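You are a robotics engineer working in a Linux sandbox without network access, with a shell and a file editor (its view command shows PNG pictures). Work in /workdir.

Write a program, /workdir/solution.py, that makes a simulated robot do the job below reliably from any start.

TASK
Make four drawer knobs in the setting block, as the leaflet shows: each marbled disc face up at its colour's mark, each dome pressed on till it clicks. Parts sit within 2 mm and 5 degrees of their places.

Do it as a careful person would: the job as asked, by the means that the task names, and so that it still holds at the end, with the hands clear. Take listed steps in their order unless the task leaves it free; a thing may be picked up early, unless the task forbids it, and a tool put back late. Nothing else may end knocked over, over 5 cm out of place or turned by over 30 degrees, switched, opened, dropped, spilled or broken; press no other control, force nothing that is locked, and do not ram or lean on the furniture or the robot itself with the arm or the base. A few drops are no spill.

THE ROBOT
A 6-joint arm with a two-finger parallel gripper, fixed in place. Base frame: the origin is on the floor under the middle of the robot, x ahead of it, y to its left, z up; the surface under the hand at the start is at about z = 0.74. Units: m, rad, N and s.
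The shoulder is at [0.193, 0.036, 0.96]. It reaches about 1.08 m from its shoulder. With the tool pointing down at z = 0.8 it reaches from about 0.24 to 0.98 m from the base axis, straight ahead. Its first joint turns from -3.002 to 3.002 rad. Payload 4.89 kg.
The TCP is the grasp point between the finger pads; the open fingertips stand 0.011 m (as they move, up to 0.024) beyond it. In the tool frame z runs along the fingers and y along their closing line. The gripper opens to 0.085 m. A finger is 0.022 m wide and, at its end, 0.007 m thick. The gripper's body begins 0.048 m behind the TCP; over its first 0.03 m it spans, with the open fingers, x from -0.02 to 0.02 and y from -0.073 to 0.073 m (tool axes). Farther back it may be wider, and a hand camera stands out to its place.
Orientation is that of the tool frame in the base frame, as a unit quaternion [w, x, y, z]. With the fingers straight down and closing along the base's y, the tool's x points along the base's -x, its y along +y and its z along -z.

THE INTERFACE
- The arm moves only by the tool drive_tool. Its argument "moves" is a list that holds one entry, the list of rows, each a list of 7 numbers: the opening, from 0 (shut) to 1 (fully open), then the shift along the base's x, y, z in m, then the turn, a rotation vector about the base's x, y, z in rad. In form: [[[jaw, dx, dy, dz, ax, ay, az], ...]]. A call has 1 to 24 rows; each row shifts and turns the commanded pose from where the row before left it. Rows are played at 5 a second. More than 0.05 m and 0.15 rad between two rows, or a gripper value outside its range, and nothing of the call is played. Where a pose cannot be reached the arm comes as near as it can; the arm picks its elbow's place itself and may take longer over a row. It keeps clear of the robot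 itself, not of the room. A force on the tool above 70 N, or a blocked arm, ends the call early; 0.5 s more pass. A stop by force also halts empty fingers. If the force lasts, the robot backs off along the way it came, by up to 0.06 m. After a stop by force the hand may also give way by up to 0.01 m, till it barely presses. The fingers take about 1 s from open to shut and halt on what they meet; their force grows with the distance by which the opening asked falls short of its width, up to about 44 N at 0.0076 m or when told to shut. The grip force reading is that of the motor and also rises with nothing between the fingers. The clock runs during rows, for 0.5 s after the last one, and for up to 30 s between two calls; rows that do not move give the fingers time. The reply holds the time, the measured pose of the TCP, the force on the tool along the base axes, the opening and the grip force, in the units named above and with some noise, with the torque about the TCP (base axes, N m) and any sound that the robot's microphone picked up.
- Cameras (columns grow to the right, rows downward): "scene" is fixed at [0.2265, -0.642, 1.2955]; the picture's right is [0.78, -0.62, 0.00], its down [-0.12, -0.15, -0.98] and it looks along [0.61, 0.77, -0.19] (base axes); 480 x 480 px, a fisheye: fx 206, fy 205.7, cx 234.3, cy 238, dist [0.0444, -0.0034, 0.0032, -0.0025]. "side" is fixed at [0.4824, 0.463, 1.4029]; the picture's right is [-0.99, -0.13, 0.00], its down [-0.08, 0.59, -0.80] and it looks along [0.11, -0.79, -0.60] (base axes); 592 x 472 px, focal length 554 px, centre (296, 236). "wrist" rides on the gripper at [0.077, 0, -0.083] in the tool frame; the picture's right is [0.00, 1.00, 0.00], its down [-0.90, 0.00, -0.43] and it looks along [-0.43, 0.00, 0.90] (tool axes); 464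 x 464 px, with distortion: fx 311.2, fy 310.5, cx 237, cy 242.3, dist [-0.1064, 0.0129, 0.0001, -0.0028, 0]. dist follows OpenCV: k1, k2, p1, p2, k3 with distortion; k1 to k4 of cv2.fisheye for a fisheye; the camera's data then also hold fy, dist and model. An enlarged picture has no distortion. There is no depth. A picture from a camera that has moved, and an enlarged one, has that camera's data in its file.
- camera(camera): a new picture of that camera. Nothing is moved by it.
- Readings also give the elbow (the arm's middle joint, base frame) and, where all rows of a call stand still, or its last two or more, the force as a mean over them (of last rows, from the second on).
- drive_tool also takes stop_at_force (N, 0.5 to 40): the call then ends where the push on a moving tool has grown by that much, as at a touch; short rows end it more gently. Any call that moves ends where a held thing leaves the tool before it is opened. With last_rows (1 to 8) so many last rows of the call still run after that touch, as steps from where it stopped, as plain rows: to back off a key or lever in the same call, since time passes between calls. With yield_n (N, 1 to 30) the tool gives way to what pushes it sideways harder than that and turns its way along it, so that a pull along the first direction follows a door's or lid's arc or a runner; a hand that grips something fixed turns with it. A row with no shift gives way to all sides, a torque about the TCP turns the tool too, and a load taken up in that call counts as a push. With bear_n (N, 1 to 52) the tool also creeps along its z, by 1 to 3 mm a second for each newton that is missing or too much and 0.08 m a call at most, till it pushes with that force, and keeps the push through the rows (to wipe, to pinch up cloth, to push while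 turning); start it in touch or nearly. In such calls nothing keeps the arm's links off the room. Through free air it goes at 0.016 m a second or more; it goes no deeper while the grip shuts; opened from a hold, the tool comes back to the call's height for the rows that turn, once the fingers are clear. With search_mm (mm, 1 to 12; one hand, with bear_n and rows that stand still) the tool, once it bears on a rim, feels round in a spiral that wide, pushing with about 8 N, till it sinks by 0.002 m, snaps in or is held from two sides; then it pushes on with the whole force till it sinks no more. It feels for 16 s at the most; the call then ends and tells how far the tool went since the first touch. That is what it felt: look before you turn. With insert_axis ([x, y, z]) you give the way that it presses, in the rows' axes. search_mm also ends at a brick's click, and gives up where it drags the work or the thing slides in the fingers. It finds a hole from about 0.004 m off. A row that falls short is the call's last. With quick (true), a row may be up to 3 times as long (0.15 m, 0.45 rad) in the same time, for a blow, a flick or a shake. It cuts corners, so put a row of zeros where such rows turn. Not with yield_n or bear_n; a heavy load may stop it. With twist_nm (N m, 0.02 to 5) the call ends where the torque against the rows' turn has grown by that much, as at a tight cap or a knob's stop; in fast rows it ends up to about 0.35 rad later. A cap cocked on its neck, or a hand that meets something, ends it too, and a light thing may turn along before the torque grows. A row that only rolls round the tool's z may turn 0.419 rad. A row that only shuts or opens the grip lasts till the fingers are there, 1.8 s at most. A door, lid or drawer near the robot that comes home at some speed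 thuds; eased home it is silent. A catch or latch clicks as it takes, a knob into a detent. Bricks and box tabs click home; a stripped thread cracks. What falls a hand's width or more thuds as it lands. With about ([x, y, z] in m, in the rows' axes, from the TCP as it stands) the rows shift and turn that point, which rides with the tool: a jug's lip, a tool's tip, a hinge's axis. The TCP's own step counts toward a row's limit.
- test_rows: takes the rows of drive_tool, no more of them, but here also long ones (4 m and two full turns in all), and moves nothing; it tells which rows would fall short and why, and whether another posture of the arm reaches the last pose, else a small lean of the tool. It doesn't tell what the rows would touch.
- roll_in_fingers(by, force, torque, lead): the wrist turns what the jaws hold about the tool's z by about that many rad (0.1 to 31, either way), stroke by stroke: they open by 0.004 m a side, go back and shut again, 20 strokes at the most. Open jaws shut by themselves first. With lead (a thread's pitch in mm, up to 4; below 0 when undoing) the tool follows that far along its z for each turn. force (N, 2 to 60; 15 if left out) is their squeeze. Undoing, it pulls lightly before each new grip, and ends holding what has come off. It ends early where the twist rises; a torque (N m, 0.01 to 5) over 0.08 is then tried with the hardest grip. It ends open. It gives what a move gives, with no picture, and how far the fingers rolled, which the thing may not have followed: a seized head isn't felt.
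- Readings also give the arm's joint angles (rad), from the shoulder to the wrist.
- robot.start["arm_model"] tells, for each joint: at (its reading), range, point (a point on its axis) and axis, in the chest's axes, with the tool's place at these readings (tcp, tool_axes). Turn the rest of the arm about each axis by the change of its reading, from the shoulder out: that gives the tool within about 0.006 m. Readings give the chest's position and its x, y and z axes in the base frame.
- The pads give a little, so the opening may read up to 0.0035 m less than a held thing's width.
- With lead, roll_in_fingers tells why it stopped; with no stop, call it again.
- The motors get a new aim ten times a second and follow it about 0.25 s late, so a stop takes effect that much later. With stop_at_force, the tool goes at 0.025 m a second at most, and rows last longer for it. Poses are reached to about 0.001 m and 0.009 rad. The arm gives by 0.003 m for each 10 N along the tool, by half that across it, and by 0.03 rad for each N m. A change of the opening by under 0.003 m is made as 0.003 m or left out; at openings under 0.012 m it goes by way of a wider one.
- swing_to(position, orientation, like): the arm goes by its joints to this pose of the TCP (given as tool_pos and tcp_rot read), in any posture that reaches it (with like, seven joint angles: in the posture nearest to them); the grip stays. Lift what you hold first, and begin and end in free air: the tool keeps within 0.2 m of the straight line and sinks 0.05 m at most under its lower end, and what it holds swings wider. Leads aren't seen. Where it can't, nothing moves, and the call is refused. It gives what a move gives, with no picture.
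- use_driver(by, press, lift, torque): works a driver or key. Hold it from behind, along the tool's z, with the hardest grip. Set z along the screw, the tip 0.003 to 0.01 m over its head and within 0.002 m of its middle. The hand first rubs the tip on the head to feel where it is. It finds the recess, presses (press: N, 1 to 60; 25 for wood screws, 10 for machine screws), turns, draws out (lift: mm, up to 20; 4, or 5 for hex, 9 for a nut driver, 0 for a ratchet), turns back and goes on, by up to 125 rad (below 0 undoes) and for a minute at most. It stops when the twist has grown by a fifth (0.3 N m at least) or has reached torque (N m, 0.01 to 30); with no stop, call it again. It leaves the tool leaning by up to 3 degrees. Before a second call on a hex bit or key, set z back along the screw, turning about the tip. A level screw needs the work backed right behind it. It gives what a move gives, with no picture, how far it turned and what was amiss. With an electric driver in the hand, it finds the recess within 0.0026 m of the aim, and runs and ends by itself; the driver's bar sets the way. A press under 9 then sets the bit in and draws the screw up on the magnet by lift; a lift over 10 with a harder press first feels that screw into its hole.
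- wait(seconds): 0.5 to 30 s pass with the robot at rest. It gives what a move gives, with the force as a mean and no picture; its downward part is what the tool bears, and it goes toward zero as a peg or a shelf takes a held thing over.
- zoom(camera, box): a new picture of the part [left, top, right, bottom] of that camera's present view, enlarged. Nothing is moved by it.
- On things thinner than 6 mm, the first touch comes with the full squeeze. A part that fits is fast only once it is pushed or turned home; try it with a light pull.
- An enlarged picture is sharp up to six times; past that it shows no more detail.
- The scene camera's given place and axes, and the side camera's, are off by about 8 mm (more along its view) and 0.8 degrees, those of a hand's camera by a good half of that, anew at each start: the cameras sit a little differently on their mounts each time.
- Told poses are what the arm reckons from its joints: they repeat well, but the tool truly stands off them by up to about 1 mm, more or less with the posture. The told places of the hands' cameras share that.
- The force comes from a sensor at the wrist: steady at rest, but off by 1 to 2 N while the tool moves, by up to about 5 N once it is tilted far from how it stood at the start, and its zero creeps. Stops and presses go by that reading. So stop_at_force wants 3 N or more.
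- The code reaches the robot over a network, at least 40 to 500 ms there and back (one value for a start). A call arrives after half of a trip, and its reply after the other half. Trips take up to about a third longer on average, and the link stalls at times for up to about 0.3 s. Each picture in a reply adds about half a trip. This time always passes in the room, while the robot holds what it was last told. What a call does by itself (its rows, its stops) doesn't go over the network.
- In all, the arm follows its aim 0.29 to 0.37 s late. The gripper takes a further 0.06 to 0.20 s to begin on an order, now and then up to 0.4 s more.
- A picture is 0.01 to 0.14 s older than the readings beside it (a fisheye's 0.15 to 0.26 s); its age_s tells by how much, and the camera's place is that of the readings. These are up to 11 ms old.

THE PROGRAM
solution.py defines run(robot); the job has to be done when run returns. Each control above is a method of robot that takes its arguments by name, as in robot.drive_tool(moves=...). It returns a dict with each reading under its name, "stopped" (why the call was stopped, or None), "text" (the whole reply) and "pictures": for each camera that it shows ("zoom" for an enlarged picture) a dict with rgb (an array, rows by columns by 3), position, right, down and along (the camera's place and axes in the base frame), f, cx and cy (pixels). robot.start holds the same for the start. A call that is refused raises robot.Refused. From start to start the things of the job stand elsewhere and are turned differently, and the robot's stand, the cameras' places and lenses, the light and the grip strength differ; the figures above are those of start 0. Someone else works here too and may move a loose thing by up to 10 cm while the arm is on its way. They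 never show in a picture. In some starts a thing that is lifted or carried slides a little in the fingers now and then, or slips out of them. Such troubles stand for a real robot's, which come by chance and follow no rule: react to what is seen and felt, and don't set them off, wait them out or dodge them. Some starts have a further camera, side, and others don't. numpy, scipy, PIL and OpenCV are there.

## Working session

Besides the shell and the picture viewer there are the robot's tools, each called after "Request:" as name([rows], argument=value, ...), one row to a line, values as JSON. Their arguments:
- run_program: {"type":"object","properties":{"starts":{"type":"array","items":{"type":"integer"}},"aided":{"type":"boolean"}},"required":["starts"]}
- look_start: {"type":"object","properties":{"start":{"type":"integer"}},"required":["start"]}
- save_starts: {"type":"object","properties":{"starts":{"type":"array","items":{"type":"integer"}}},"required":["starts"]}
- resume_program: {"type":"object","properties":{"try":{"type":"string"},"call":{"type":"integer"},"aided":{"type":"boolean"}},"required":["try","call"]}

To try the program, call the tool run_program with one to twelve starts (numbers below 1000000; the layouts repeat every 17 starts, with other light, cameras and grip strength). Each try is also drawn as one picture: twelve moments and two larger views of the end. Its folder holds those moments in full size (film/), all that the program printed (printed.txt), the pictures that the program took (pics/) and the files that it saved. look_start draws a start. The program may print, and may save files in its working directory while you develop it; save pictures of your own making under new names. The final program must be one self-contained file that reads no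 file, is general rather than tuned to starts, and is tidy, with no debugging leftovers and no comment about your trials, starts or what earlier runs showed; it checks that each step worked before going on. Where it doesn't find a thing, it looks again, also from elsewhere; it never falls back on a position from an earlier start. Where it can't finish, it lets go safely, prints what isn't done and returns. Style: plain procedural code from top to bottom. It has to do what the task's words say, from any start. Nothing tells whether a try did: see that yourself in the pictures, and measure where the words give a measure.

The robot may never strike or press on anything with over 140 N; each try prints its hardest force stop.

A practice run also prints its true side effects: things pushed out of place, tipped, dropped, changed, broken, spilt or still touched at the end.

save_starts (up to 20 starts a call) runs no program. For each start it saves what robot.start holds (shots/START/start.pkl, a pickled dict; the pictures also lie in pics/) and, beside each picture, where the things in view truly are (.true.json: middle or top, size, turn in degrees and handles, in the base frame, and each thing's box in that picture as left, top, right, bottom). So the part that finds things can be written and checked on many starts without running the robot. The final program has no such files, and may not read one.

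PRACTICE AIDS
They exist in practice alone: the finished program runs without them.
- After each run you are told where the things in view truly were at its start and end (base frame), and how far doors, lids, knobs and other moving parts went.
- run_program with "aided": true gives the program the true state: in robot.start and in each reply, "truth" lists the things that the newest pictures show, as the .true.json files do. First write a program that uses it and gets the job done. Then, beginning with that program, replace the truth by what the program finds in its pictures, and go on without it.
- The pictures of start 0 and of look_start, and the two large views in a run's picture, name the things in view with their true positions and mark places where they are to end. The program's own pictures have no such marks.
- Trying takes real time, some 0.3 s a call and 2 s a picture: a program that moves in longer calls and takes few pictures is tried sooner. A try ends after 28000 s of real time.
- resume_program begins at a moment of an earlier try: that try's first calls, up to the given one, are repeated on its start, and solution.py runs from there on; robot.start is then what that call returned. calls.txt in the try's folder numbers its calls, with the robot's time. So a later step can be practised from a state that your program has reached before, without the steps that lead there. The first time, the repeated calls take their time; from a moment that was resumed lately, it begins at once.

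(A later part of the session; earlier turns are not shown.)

Request:
run_program(starts=[135,136,137,139,140,141,142,143,144,145,146,147])

```text
start 135: the program ran to its end; ended at 1047 s after 729 calls; force stops 0; side effects: none; picture: runs/024_start135/film.png
truly, at the start (base frame, m): knob setting block middle [0.559, 0.204, 0.756], turned -16.0 degrees; brass knob blank middle [0.607, 0.579, 0.766], turned -89.0 degrees; teal marbled disc middle [0.533, 0.455, 0.76], turned -89.0 degrees; brass knob blank middle [0.608, 0.517, 0.766], turned -89.0 degrees; purple marbled disc middle [0.531, 0.571, 0.76], turned -39.0 degrees; brass knob blank middle [0.636, 0.455, 0.766], turned 109.0 degrees; pink marbled disc middle [0.534, 0.397, 0.76], turned 11.0 degrees; brass knob blank middle [0.61, 0.391, 0.766], turned -89.0 degrees; gold marbled disc middle [0.532, 0.513, 0.76], turned 61.0 degrees; clear dome middle [0.429, 0.019, 0.748], turned -150.0 degrees; clear dome middle [0.394, -0.101, 0.748], turned 88.0 degrees; clear dome middle [0.583, 0.0, 0.763], turned 3.0 degrees; clear dome middle [0.542, -0.087, 0.757], turned 94.0 degrees; knob leaflet middle [0.829, 0.255, 0.873], turned -84.0 degrees; dome board middle [0.534, -0.069, 0.749], turned -106.0 degrees
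truly, at the end (base frame, m): knob setting block middle [0.559, 0.204, 0.756], turned -16.0 degrees; brass knob blank middle [0.591, 0.204, 0.775], turned -121.0 degrees; teal marbled disc middle [0.471, 0.238, 0.784], turned -114.0 degrees; brass knob blank middle [0.651, 0.187, 0.775], turned -110.0 degrees; purple marbled disc middle [0.531, 0.22, 0.784], turned -78.0 degrees; brass knob blank middle [0.472, 0.238, 0.775], turned 90.0 degrees; pink marbled disc middle [0.591, 0.204, 0.784], turned 21.0 degrees; brass knob blank middle [0.531, 0.221, 0.775], turned -99.0 degrees; gold marbled disc middle [0.651, 0.187, 0.784], turned 46.0 degrees; clear dome middle [0.651, 0.187, 0.795], turned -74.0 degrees; clear dome middle [0.591, 0.204, 0.795], turned 66.0 degrees; clear dome middle [0.472, 0.238, 0.795], turned 83.0 degrees; clear dome middle [0.531, 0.221, 0.795], turned 126.0 degrees; knob leaflet middle [0.829, 0.255, 0.873], turned -84.0 degrees; dome board middle [0.535, -0.07, 0.749], turned -106.0 degrees; blanks board middle [0.57, 0.485, 0.75], turned -89.0 degrees
Trying again: the dome was not gripped as planned.
All four knobs are made.

start 136: the program ran to its end; ended at 946 s after 592 calls; force stops 0; side effects: none; picture: runs/024_start136/film.png
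truly, at the start (base frame, m): knob setting block middle [0.604, -0.298, 0.756], turned -99.0 degrees; brass knob blank middle [0.887, -0.057, 0.766], turned -135.0 degrees; teal marbled disc middle [0.746, -0.089, 0.76], turned -135.0 degrees; brass knob blank middle [0.842, -0.101, 0.766], turned -135.0 degrees; purple marbled disc middle [0.829, -0.008, 0.76], turned -85.0 degrees; brass knob blank middle [0.798, -0.145, 0.766], turned -135.0 degrees; pink marbled disc middle [0.705, -0.13, 0.76], turned -35.0 degrees; brass knob blank middle [0.753, -0.189, 0.766], turned -135.0 degrees; gold marbled disc middle [0.787, -0.049, 0.76], turned 15.0 degrees; clear dome middle [0.442, -0.401, 0.757], turned 78.0 degrees; clear dome middle [0.315, -0.518, 0.757], turned 114.0 degrees; clear dome middle [0.467, -0.501, 0.757], turned -88.0 degrees; clear dome middle [0.401, -0.547, 0.763], turned 24.0 degrees; dome board middle [0.404, -0.488, 0.749], turned -126.0 degrees; clean stir stick middle [0.314, -0.753, 0.839], turned 126.0 degrees; clean stir stick middle [0.271, -0.757, 0.839], turned -114.0 degrees
truly, at the end (base frame, m): knob setting block middle [0.604, -0.298, 0.756], turned -99.0 degrees; brass knob blank middle [0.617, -0.269, 0.775], turned -164.0 degrees; teal marbled disc middle [0.627, -0.208, 0.784], turned -152.0 degrees; brass knob blank middle [0.607, -0.33, 0.775], turned -165.0 degrees; purple marbled disc middle [0.616, -0.269, 0.784], turned -104.0 degrees; brass knob blank middle [0.598, -0.392, 0.775], turned -175.0 degrees; pink marbled disc middle [0.608, -0.33, 0.784], turned -52.0 degrees; brass knob blank middle [0.626, -0.208, 0.775], turned -135.0 degrees; gold marbled disc middle [0.598, -0.392, 0.784], turned -17.0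 degrees; clear dome middle [0.607, -0.33, 0.795], turned 49.0 degrees; clear dome middle [0.598, -0.392, 0.795], turned 144.0 degrees; clear dome middle [0.626, -0.208, 0.795], turned -58.0 degrees; clear dome middle [0.617, -0.269, 0.795], turned 126.0 degrees; knob leaflet middle [0.844, -0.427, 0.873], turned -124.0 degrees; blanks board middle [0.793, -0.096, 0.75], turned -135.0 degrees; dome board middle [0.404, -0.488, 0.749], turned -126.0 degrees
All four knobs are made.

start 137: the program ran to its end; ended at 1186 s after 667 calls; force stops 0; side effects: none; picture: runs/024_start137/film.png
truly, at the start (base frame, m): knob setting block middle [0.594, -0.304, 0.756], turned 27.0 degrees; brass knob blank middle [0.884, -0.051, 0.766], turned -135.0 degrees; teal marbled disc middle [0.743, -0.084, 0.76], turned -135.0 degrees; brass knob blank middle [0.872, -0.128, 0.754], turned 114.0 degrees; purple marbled disc middle [0.825, -0.002, 0.76], turned -85.0 degrees; brass knob blank middle [0.795, -0.139, 0.766], turned -135.0 degrees; pink marbled disc middle [0.702, -0.125, 0.76], turned -35.0 degrees; brass knob blank middle [0.751, -0.184, 0.766], turned -135.0 degrees; gold marbled disc middle [0.784, -0.043, 0.76], turned 15.0 degrees; clear dome middle [0.4, -0.427, 0.766], turned -138.0 degrees; clear dome middle [0.282, -0.54, 0.757], turned 165.0 degrees; clear dome middle [0.466, -0.578, 0.748], turned 144.0 degrees; clear dome middle [0.386, -0.59, 0.755], turned -177.0 degrees; blanks board middle [0.791, -0.09, 0.75], turned -135.0 degrees
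truly, at the end (base frame, m): knob setting block middle [0.594, -0.304, 0.756], turned 27.0 degrees; brass knob blank middle [0.563, -0.312, 0.775], turned -164.0 degrees; teal marbled disc middle [0.508, -0.34, 0.784], turned -150.0 degrees; brass knob blank middle [0.673, -0.255, 0.775], turned 158.0 degrees; purple marbled disc middle [0.563, -0.312, 0.784], turned -120.0 degrees; brass knob blank middle [0.508, -0.34, 0.775], turned -165.0 degrees; pink marbled disc middle [0.618, -0.283, 0.784], turned -32.0 degrees; brass knob blank middle [0.618, -0.283, 0.775], turned -144.0 degrees; gold marbled disc middle [0.673, -0.255, 0.784], turned 2.0 degrees; clear dome middle [0.673, -0.255, 0.795], turned -98.0 degrees; clear dome middle [0.563, -0.312, 0.795], turned -155.0 degrees; clear dome middle [0.508, -0.34, 0.795], turned -95.0 degrees; clear dome middle [0.618, -0.283, 0.795], turned -164.0 degrees; knob leaflet middle [0.813, -0.414, 0.873], turned -135.0 degrees; dome board middle [0.381, -0.495, 0.749], turned -138.0 degrees; blanks board middle [0.791, -0.09, 0.75], turned -135.0 degrees
All four knobs are made.

start 139: the program ran to its end; ended at 1089 s after 687 calls; force stops 0; side effects: none; picture: runs/024_start139/film.png
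truly, at the start (base frame, m): knob setting block middle [0.39, -0.56, 0.756], turned -83.0 degrees; brass knob blank middle [0.678, -0.612, 0.766], turned 178.0 degrees; teal marbled disc middle [0.558, -0.532, 0.76], turned 178.0 degrees; brass knob blank middle [0.616, -0.61, 0.766], turned 178.0 degrees; purple marbled disc middle [0.673, -0.536, 0.76], turned -132.0 degrees; brass knob blank middle [0.553, -0.608, 0.766], turned 178.0 degrees; pink marbled disc middle [0.5, -0.531, 0.76], turned -82.0 degrees; brass knob blank middle [0.491, -0.607, 0.766], turned 178.0 degrees; gold marbled disc middle [0.615, -0.534, 0.76], turned -32.0 degrees; clear dome middle [0.088, -0.537, 0.766], turned 177.0 degrees; clear dome middle [-0.019, -0.525, 0.763], turned 172.0 degrees; clear dome middle [0.136, -0.636, 0.757], turned 171.0 degrees; clear dome middle [0.011, -0.624, 0.763], turned 94.0 degrees; dome board middle [0.027, -0.573, 0.749], turned 177.0 degrees; clean stir stick middle [-0.211, -0.704, 0.839], turned 81.0 degrees
truly, at the end (base frame, m): knob setting block middle [0.39, -0.56, 0.756], turned -83.0 degrees; brass knob blank middle [0.402, -0.59, 0.775], turned 158.0 degrees; teal marbled disc middle [0.386, -0.467, 0.784], turned 164.0 degrees; brass knob blank middle [0.394, -0.529, 0.775], turned 169.0 degrees; purple marbled disc middle [0.394, -0.529, 0.784], turned -146.0 degrees; brass knob blank middle [0.386, -0.467, 0.775], turned 168.0 degrees; pink marbled disc middle [0.401, -0.589, 0.784], turned -90.0 degrees; brass knob blank middle [0.41, -0.651, 0.775], turned 168.0 degrees; gold marbled disc middle [0.409, -0.652, 0.784], turned -56.0 degrees; clear dome middle [0.402, -0.59, 0.795], turned -153.0 degrees; clear dome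 middle [0.41, -0.651, 0.795], turned 125.0 degrees; clear dome middle [0.386, -0.467, 0.795], turned -160.0 degrees; clear dome middle [0.394, -0.529, 0.795], turned 131.0 degrees; blanks board middle [0.585, -0.571, 0.75], turned 178.0 degrees; knob leaflet middle [0.28, -0.831, 0.873], turned -176.0 degrees; dome board middle [0.027, -0.573, 0.749], turned 177.0 degrees
All four knobs are made.

start 140: the program ran to its end; ended at 1256 s after 722 calls; force stops 0; side effects: none; picture: runs/024_start140/film.png
truly, at the start (base frame, m): knob setting block middle [0.62, -0.307, 0.756], turned -160.0 degrees; brass knob blank middle [0.884, -0.051, 0.766], turned -135.0 degrees; teal marbled disc middle [0.743, -0.084, 0.76], turned -135.0 degrees; brass knob blank middle [0.84, -0.095, 0.766], turned -135.0 degrees; purple marbled disc middle [0.825, -0.002, 0.76], turned -85.0 degrees; brass knob blank middle [0.795, -0.139, 0.766], turned -135.0 degrees; pink marbled disc middle [0.702, -0.125, 0.76], turned -35.0 degrees; brass knob blank middle [0.751, -0.184, 0.766], turned -135.0 degrees; gold marbled disc middle [0.784, -0.043, 0.76], turned 15.0 degrees; clear dome middle [0.317, -0.397, 0.748], turned -95.0 degrees; clear dome middle [0.341, -0.526, 0.757], turned -147.0 degrees; clear dome middle [0.458, -0.517, 0.757], turned 123.0 degrees; clear dome middle [0.36, -0.588, 0.757], turned -84.0 degrees; blanks board middle [0.791, -0.09, 0.75], turned -135.0 degrees
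truly, at the end (base frame, m): knob setting block middle [0.62, -0.307, 0.756], turned -160.0 degrees; brass knob blank middle [0.593, -0.326, 0.775], turned 146.0 degrees; teal marbled disc middle [0.71, -0.283, 0.784], turned -130.0 degrees; brass knob blank middle [0.652, -0.304, 0.775], turned 156.0 degrees; purple marbled disc middle [0.652, -0.304, 0.784], turned -122.0 degrees; brass knob blank middle [0.535, -0.347, 0.775], turned 141.0 degrees; pink marbled disc middle [0.594, -0.326, 0.784], turned -9.0 degrees; brass knob blank middle [0.71, -0.284, 0.775], turned 164.0 degrees; gold marbled disc middle [0.535, -0.347, 0.784], turned -18.0 degrees; clear dome middle [0.535, -0.347, 0.795], turned 154.0 degrees; clear dome middle [0.71, -0.284, 0.795], turned -107.0 degrees; clear dome middle [0.652, -0.304, 0.795], turned 152.0 degrees; clear dome middle [0.593, -0.326, 0.795], turned -54.0 degrees; knob leaflet middle [0.824, -0.456, 0.873], turned -123.0 degrees; blanks board middle [0.791, -0.09, 0.75], turned -135.0 degrees; dome board middle [0.389, -0.498, 0.749], turned -138.0 degrees
truly, parts that move: gold bottle lid turns from 0 (shut) to 150 (open) degrees: 0 at the start, 0 to 0 on the way, 0 at the end
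Trying again: the fingers do not get down beside the dome.
Trying again: the fingers do not get down beside the dome.
Trying again: the fingers do not get down beside the dome.
All four knobs are made.

start 141: the program ran to its end; ended at 982 s after 702 calls; force stops 0; side effects: none; picture: runs/024_start141/film.png
truly, at the start (base frame, m): knob setting block middle [0.547, -0.319, 0.756], turned -146.0 degrees; brass knob blank middle [0.848, -0.083, 0.766], turned -135.0 degrees; teal marbled disc middle [0.708, -0.116, 0.76], turned -135.0 degrees; brass knob blank middle [0.804, -0.127, 0.766], turned -135.0 degrees; purple marbled disc middle [0.789, -0.034, 0.76], turned -85.0 degrees; brass knob blank middle [0.76, -0.171, 0.766], turned -135.0 degrees; pink marbled disc middle [0.667, -0.157, 0.76], turned -35.0 degrees; brass knob blank middle [0.741, -0.248, 0.757], turned -67.0 degrees; gold marbled disc middle [0.748, -0.075, 0.76], turned 15.0 degrees; clear dome middle [0.334, -0.395, 0.757], turned -134.0 degrees; clear dome middle [0.275, -0.544, 0.763], turned 151.0 degrees; clear dome middle [0.398, -0.465, 0.762], turned -156.0 degrees; clear dome middle [0.447, -0.565, 0.748], turned 39.0 degrees; blanks board middle [0.755, -0.122, 0.75], turned -135.0 degrees
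truly, at the end (base frame, m): knob setting block middle [0.546, -0.319, 0.756], turned -146.0 degrees; brass knob blank middle [0.577, -0.309, 0.775], turned -165.0 degrees; teal marbled disc middle [0.628, -0.275, 0.784], turned -157.0 degrees; brass knob blank middle [0.628, -0.275, 0.775], turned -156.0 degrees; purple marbled disc middle [0.577, -0.308, 0.784], turned -122.0 degrees; brass knob blank middle [0.473, -0.378, 0.775], turned 175.0 degrees; pink marbled disc middle [0.525, -0.344, 0.784], turned -61.0 degrees; brass knob blank middle [0.525, -0.343, 0.775], turned -79.0 degrees; gold marbled disc middle [0.474, -0.378, 0.784], turned -27.0 degrees; clear dome middle [0.525, -0.343, 0.795], turned -114.0 degrees; clear dome middle [0.577, -0.309, 0.795], turned -137.0 degrees; clear dome middle [0.628, -0.275, 0.795], turned -109.0 degrees; clear dome middle [0.473, -0.378, 0.795], turned 45.0 degrees; knob leaflet middle [0.706, -0.561, 0.873], turned -136.0 degrees; dome board middle [0.333, -0.519, 0.749], turned -123.0 degrees; blanks board middle [0.755, -0.122, 0.75], turned -135.0 degrees
Trying again: the dome slid in the fingers.
All four knobs are made.

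start 142: the program ran to its end; ended at 972 s after 663 calls; force stops 0; side effects: none; picture: runs/024_start142/film.png
truly, at the start (base frame, m): knob setting block middle [0.655, 0.131, 0.756], turned -7.0 degrees; brass knob blank middle [0.712, 0.524, 0.766], turned -88.0 degrees; teal marbled disc middle [0.641, 0.398, 0.76], turned -88.0 degrees; brass knob blank middle [0.715, 0.462, 0.766], turned -88.0 degrees; purple marbled disc middle [0.636, 0.514, 0.76], turned -38.0 degrees; brass knob blank middle [0.717, 0.399, 0.766], turned -88.0 degrees; pink marbled disc middle [0.643, 0.34, 0.76], turned 12.0 degrees; brass knob blank middle [0.72, 0.336, 0.766], turned -88.0 degrees; gold marbled disc middle [0.639, 0.456, 0.76], turned 62.0 degrees; clear dome middle [0.617, -0.083, 0.762], turned 165.0 degrees; clear dome middle [0.633, -0.165, 0.763], turned 160.0 degrees; clear dome middle [0.739, -0.082, 0.756], turned 53.0 degrees; clear dome middle [0.795, -0.177, 0.748], turned -35.0 degrees; clean stir stick middle [0.777, -0.393, 0.839], turned -69.0 degrees; clean stir stick middle [0.804, -0.361, 0.839], turned 171.0 degrees; gold bottle lid middle [0.493, -0.501, 0.778], turned to 0.0 degrees (shut 0.0, open 150.0)
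truly, at the end (base frame, m): knob setting block middle [0.655, 0.131, 0.756], turned -7.0 degrees; brass knob blank middle [0.626, 0.142, 0.775], turned -119.0 degrees; teal marbled disc middle [0.565, 0.149, 0.784], turned -104.0 degrees; brass knob blank middle [0.749, 0.128, 0.775], turned -127.0 degrees; purple marbled disc middle [0.625, 0.142, 0.784], turned -55.0 degrees; brass knob blank middle [0.564, 0.149, 0.775], turned -148.0 degrees; pink marbled disc middle [0.687, 0.136, 0.784], turned -15.0 degrees; brass knob blank middle [0.687, 0.135, 0.775], turned -107.0 degrees; gold marbled disc middle [0.749, 0.128, 0.784], turned 36.0 degrees; clear dome middle [0.749, 0.128, 0.795], turned -103.0 degrees; clear dome middle [0.564, 0.149, 0.795], turned -84.0 degrees; clear dome middle [0.626, 0.142, 0.795], turned 34.0 degrees; clear dome middle [0.687, 0.135, 0.795], turned -165.0 degrees; knob leaflet middle [0.92, 0.235, 0.873], turned -94.0 degrees; dome board middle [0.67, -0.108, 0.749], turned -77.0 degrees; blanks board middle [0.678, 0.429, 0.75], turned -88.0 degrees
truly, parts that move: gold bottle lid turns from 0 (shut) to 150 (open) degrees: 0 at the start, 0 to 0 on the way, 0 at the end
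Trying again: the dome was not gripped as planned.
All four knobs are made.

start 143: the program ran to its end; ended at 1060 s after 658 calls; force stops 0; side effects: none; picture: runs/024_start143/film.png
truly, at the start (base frame, m): knob setting block middle [0.506, -0.498, 0.756], turned -140.0 degrees; brass knob blank middle [0.842, -0.287, 0.757], turned 125.0 degrees; teal marbled disc middle [0.672, -0.296, 0.76], turned -135.0 degrees; brass knob blank middle [0.792, -0.337, 0.757], turned -5.0 degrees; purple marbled disc middle [0.754, -0.214, 0.76], turned -85.0 degrees; brass knob blank middle [0.725, -0.352, 0.766], turned -135.0 degrees; pink marbled disc middle [0.631, -0.337, 0.76], turned -35.0 degrees; brass knob blank middle [0.68, -0.396, 0.766], turned -135.0 degrees; gold marbled disc middle [0.713, -0.255, 0.76], turned 15.0 degrees; clear dome middle [0.29, -0.639, 0.757], turned 27.0 degrees; clear dome middle [0.197, -0.658, 0.748], turned -25.0 degrees; clear dome middle [0.313, -0.723, 0.757], turned -40.0 degrees; clear dome middle [0.272, -0.802, 0.757], turned 116.0 degrees; blanks board middle [0.72, -0.303, 0.75], turned -135.0 degrees
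truly, at the end (base frame, m): knob setting block middle [0.506, -0.498, 0.756], turned -140.0 degrees; brass knob blank middle [0.535, -0.484, 0.775], turned 110.0 degrees; teal marbled disc middle [0.583, -0.445, 0.784], turned -153.0 degrees; brass knob blank middle [0.488, -0.524, 0.775], turned -25.0 degrees; purple marbled disc middle [0.535, -0.484, 0.784], turned -117.0 degrees; brass knob blank middle [0.44, -0.564, 0.775], turned -166.0 degrees; pink marbled disc middle [0.488, -0.525, 0.784], turned -48.0 degrees; brass knob blank middle [0.583, -0.444, 0.775], turned -146.0 degrees; gold marbled disc middle [0.44, -0.564, 0.784], turned -13.0 degrees; clear dome middle [0.488, -0.524, 0.795], turned 102.0 degrees; clear dome middle [0.44, -0.564, 0.795], turned 64.0 degrees; clear dome middle [0.535, -0.484, 0.795], turned -30.0 degrees; clear dome middle [0.583, -0.444, 0.795], turned 146.0 degrees; knob leaflet middle [0.66, -0.709, 0.873], turned -145.0 degrees; dome board middle [0.322, -0.704, 0.749], turned -127.0 degrees; blanks board middle [0.72, -0.303, 0.75], turned -135.0 degrees
truly, parts that move: gold bottle lid turns from 0 (shut) to 150 (open) degrees: 0 at the start, 0 to 0 on the way, 0 at the end
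All four knobs are made.

start 144: the program ran to its end; ended at 1049 s after 695 calls; force stops 0; side effects: none; picture: runs/024_start144/film.png
truly, at the start (base frame, m): knob setting block middle [0.757, 0.067, 0.756], turned -99.0 degrees; brass knob blank middle [0.874, 0.454, 0.754], turned -162.0 degrees; teal marbled disc middle [0.743, 0.313, 0.76], turned -90.0 degrees; brass knob blank middle [0.819, 0.373, 0.766], turned -90.0 degrees; purple marbled disc middle [0.743, 0.429, 0.76], turned -40.0 degrees; brass knob blank middle [0.819, 0.31, 0.766], turned -90.0 degrees; pink marbled disc middle [0.743, 0.255, 0.76], turned 10.0 degrees; brass knob blank middle [0.819, 0.248, 0.766], turned -90.0 degrees; gold marbled disc middle [0.743, 0.371, 0.76], turned 60.0 degrees; clear dome middle [0.76, -0.124, 0.757], turned -26.0 degrees; clear dome middle [0.783, -0.232, 0.757], turned 87.0 degrees; clear dome middle [0.898, -0.132, 0.748], turned 74.0 degrees; clear dome middle [0.834, -0.297, 0.757], turned 7.0 degrees; dome board middle [0.78, -0.214, 0.749], turned -86.0 degrees
truly, at the end (base frame, m): knob setting block middle [0.757, 0.067, 0.756], turned -99.0 degrees; brass knob blank middle [0.78, 0.157, 0.775], turned 54.0 degrees; teal marbled disc middle [0.78, 0.158, 0.784], turned -108.0 degrees; brass knob blank middle [0.75, -0.026, 0.775], turned -133.0 degrees; purple marbled disc middle [0.77, 0.096, 0.784], turned -77.0 degrees; brass knob blank middle [0.76, 0.035, 0.775], turned -110.0 degrees; pink marbled disc middle [0.76, 0.034, 0.784], turned -9.0 degrees; brass knob blank middle [0.77, 0.096, 0.775], turned -101.0 degrees; gold marbled disc middle [0.75, -0.027, 0.784], turned 25.0 degrees;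 clear dome middle [0.77, 0.096, 0.795], turned -40.0 degrees; clear dome middle [0.76, 0.035, 0.795], turned 97.0 degrees; clear dome middle [0.78, 0.157, 0.795], turned 105.0 degrees; clear dome middle [0.75, -0.026, 0.795], turned 27.0 degrees; knob leaflet middle [1.041, 0.158, 0.873], turned -109.0 degrees; blanks board middle [0.781, 0.341, 0.75], turned -90.0 degrees; dome board middle [0.78, -0.214, 0.749], turned -86.0 degrees
All four knobs are made.

start 145: the program ran to its end; ended at 989 s after 685 calls; force stops 0; side effects: none; picture: runs/024_start145/film.png
truly, at the start (base frame, m): knob setting block middle [0.521, -0.348, 0.756], turned -149.0 degrees; brass knob blank middle [0.851, -0.137, 0.757], turned -33.0 degrees; teal marbled disc middle [0.672, -0.155, 0.76], turned -135.0 degrees; brass knob blank middle [0.769, -0.166, 0.766], turned -135.0 degrees; purple marbled disc middle [0.754, -0.073, 0.76], turned -85.0 degrees; brass knob blank middle [0.725, -0.21, 0.766], turned -135.0 degrees; pink marbled disc middle [0.631, -0.196, 0.76], turned -35.0 degrees; brass knob blank middle [0.68, -0.255, 0.766], turned -135.0 degrees; gold marbled disc middle [0.713, -0.114, 0.76], turned 15.0 degrees; clear dome middle [0.298, -0.53, 0.757], turned -86.0 degrees; clear dome middle [0.294, -0.641, 0.757], turned 153.0 degrees; clear dome middle [0.475, -0.58, 0.748], turned -167.0 degrees; clear dome middle [0.357, -0.615, 0.757], turned 62.0 degrees; dome board middle [0.317, -0.577, 0.749], turned -130.0 degrees; clean stir stick middle [0.243, -0.824, 0.839], turned 126.0 degrees; clean stir stick middle [0.2, -0.827, 0.839], turned -114.0 degrees
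truly, at the end (base frame, m): knob setting block middle [0.521, -0.348, 0.756], turned -149.0 degrees; brass knob blank middle [0.552, -0.34, 0.775], turned -64.0 degrees; teal marbled disc middle [0.605, -0.307, 0.784], turned -140.0 degrees; brass knob blank middle [0.446, -0.404, 0.775], turned 165.0 degrees; purple marbled disc middle [0.552, -0.339, 0.784], turned -113.0 degrees; brass knob blank middle [0.499, -0.371, 0.775], turned -164.0 degrees; pink marbled disc middle [0.5, -0.371, 0.784], turned -62.0 degrees; brass knob blank middle [0.605, -0.307, 0.775], turned -144.0 degrees; gold marbled disc middle [0.446, -0.403, 0.784], turned -27.0 degrees; clear dome middle [0.499, -0.371, 0.795], turned -31.0 degrees; clear dome middle [0.605, -0.307, 0.795], turned -127.0 degrees; clear dome middle [0.446, -0.404, 0.795], turned -87.0 degrees; clear dome middle [0.552, -0.34, 0.795], turned 142.0 degrees; knob leaflet middle [0.786, -0.462, 0.873], turned -139.0 degrees; blanks board middle [0.72, -0.161, 0.75], turned -135.0 degrees; dome board middle [0.317, -0.577, 0.749], turned -130.0 degrees
Trying again: the part slipped from the fingers.
All four knobs are made.

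start 146: the program ran to its end; ended at 791 s after 568 calls; force stops 0; side effects: none; picture: runs/024_start146/film.png
truly, at the start (base frame, m): knob setting block middle [0.616, -0.259, 0.756], turned -53.0 degrees; brass knob blank middle [0.881, -0.047, 0.766], turned -133.0 degrees; teal marbled disc middle [0.742, -0.084, 0.76], turned -133.0 degrees; brass knob blank middle [0.838, -0.093, 0.766], turned -133.0 degrees; purple marbled disc middle [0.821, 0.0, 0.76], turned -83.0 degrees; brass knob blank middle [0.795, -0.138, 0.766], turned -133.0 degrees; pink marbled disc middle [0.702, -0.127, 0.76], turned -33.0 degrees; brass knob blank middle [0.722, -0.22, 0.754], turned 72.0 degrees; gold marbled disc middle [0.782, -0.042, 0.76], turned 17.0 degrees; clear dome middle [0.445, -0.37, 0.757], turned -9.0 degrees; clear dome middle [0.438, -0.44, 0.757], turned -122.0 degrees; clear dome middle [0.505, -0.45, 0.757], turned 8.0 degrees; clear dome middle [0.458, -0.542, 0.754], turned 31.0 degrees; blanks board middle [0.789, -0.089, 0.75], turned -133.0 degrees
truly, at the end (base frame, m): knob setting block middle [0.616, -0.259, 0.756], turned -53.0 degrees; brass knob blank middle [0.641, -0.279, 0.775], turned -163.0 degrees; teal marbled disc middle [0.568, -0.18, 0.784], turned -144.0 degrees; brass knob blank middle [0.678, -0.329, 0.775], turned 155.0 degrees; purple marbled disc middle [0.605, -0.229, 0.784], turned -101.0 degrees; brass knob blank middle [0.567, -0.179, 0.775], turned -143.0 degrees; pink marbled disc middle [0.642, -0.279, 0.784], turned -50.0 degrees; brass knob blank middle [0.604, -0.229, 0.775], turned -6.0 degrees; gold marbled disc middle [0.678, -0.329, 0.784], turned -10.0 degrees;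 clear dome middle [0.678, -0.329, 0.795], turned 10.0 degrees; clear dome middle [0.567, -0.179, 0.795], turned -92.0 degrees; clear dome middle [0.641, -0.279, 0.795], turned -22.0 degrees; clear dome middle [0.604, -0.229, 0.795], turned 32.0 degrees; knob leaflet middle [0.81, -0.438, 0.873], turned -135.0 degrees; blanks board middle [0.789, -0.089, 0.75], turned -133.0 degrees; dome board middle [0.406, -0.485, 0.749], turned -131.0 degrees
All four knobs are made.

start 147: the program ran to its end; ended at 2452 s after 1820 calls; force stops 0; side effects: none; picture: runs/024_start147/film.png
truly, at the start (base frame, m): knob setting block middle [0.626, -0.314, 0.756], turned -133.0 degrees; brass knob blank middle [0.96, -0.105, 0.754], turned 4.0 degrees; teal marbled disc middle [0.779, -0.119, 0.76], turned -135.0 degrees; brass knob blank middle [0.875, -0.131, 0.766], turned -135.0 degrees; purple marbled disc middle [0.861, -0.037, 0.76], turned -85.0 degrees; brass knob blank middle [0.831, -0.175, 0.766], turned -135.0 degrees; pink marbled disc middle [0.738, -0.161, 0.76], turned -35.0 degrees; brass knob blank middle [0.786, -0.219, 0.766], turned -135.0 degrees; gold marbled disc middle [0.82, -0.078, 0.76], turned 15.0 degrees; clear dome middle [0.469, -0.467, 0.757], turned 97.0 degrees; clear dome middle [0.291, -0.536, 0.754], turned -27.0 degrees; clear dome middle [0.498, -0.566, 0.754], turned -131.0 degrees; clear dome middle [0.422, -0.606, 0.757], turned 170.0 degrees; blanks board middle [0.826, -0.126, 0.75], turned -135.0 degrees
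truly, at the end (base frame, m): knob setting block middle [0.626, -0.314, 0.756], turned -133.0 degrees; brass knob blank middle [0.696, -0.252, 0.775], turned -41.0 degrees; teal marbled disc middle [0.696, -0.252, 0.784], turned -147.0 degrees; brass knob blank middle [0.61, -0.342, 0.775], turned -154.0 degrees; purple marbled disc middle [0.653, -0.297, 0.784], turned -103.0 degrees; brass knob blank middle [0.567, -0.387, 0.775], turned -166.0 degrees; pink marbled disc middle [0.61, -0.342, 0.784], turned -48.0 degrees; brass knob blank middle [0.653, -0.297, 0.775], turned -145.0 degrees; gold marbled disc middle [0.567, -0.387, 0.784], turned -17.0 degrees; clear dome middle [0.653, -0.297, 0.795], turned 86.0 degrees; clear dome middle [0.696, -0.252, 0.795], turned 15.0 degrees; clear dome middle [0.74, -0.282, 0.748], turned -106.0 degrees; clear dome middle [0.61, -0.342, 0.795], turned -160.0 degrees; knob leaflet middle [0.755, -0.539, 0.873], turned -133.0 degrees; blanks board middle [0.826, -0.126, 0.75], turned -135.0 degrees; dome board middle [0.419, -0.531, 0.749], turned -141.0 degrees
truly, parts that move: gold bottle lid turns from 0 (shut) to 150 (open) degrees: 0 at the start, 0 to 0 on the way, 0 at the end; medium pump slides from 0 (shut) to 18 (open) mm: -0 at the start, -0 to -0 on the way, -0 at the end
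Trying again: the part slipped from the fingers.
Trying again: the part slipped from the fingers.
Trying again: no dome was found.
Trying again: there is no dome in the cup.
Trying again: no dome was found.
Trying again: there is no dome in the cup.
Trying again: no dome was found.
Not done: dome of knob 4.
```

```bash
cd /workdir && ls && ls runs | tail -30 && wc -l solution.py src/*.py && cat runs/024_start147/printed.txt | tail -40 && ls runs/024_start147
```

```text
__pycache__
dev
my
pics
runs
shots
solution.py
src
start0
019_start120
019_start121
019_start122
019_start123
020_start124
020_start125
020_start126
020_start127
020_start128
020_start129
020_start130
020_start131
020_start132
020_start133
020_start134
020_start138
022_start126
023_start126
024_start135
024_start136
024_start137
024_start139
024_start140
024_start141
024_start142
024_start143
024_start144
024_start145
024_start146
024_start147
  1726 solution.py
   141 src/a_geom.py
   326 src/b_vision.py
   160 src/c_find.py
   154 src/d_room.py
   198 src/e_arm.py
   239 src/f_survey.py
   508 src/g_task.py
  3452 total
Trying again: the part slipped from the fingers.
Trying again: the part slipped from the fingers.
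Trying again: no dome was found.
Trying again: there is no dome in the cup.
Trying again: no dome was found.
Trying again: there is no dome in the cup.
Trying again: no dome was found.
Not done: dome of knob 4.
calls.txt
film
film.png
pics
printed.txt
solution.py
```

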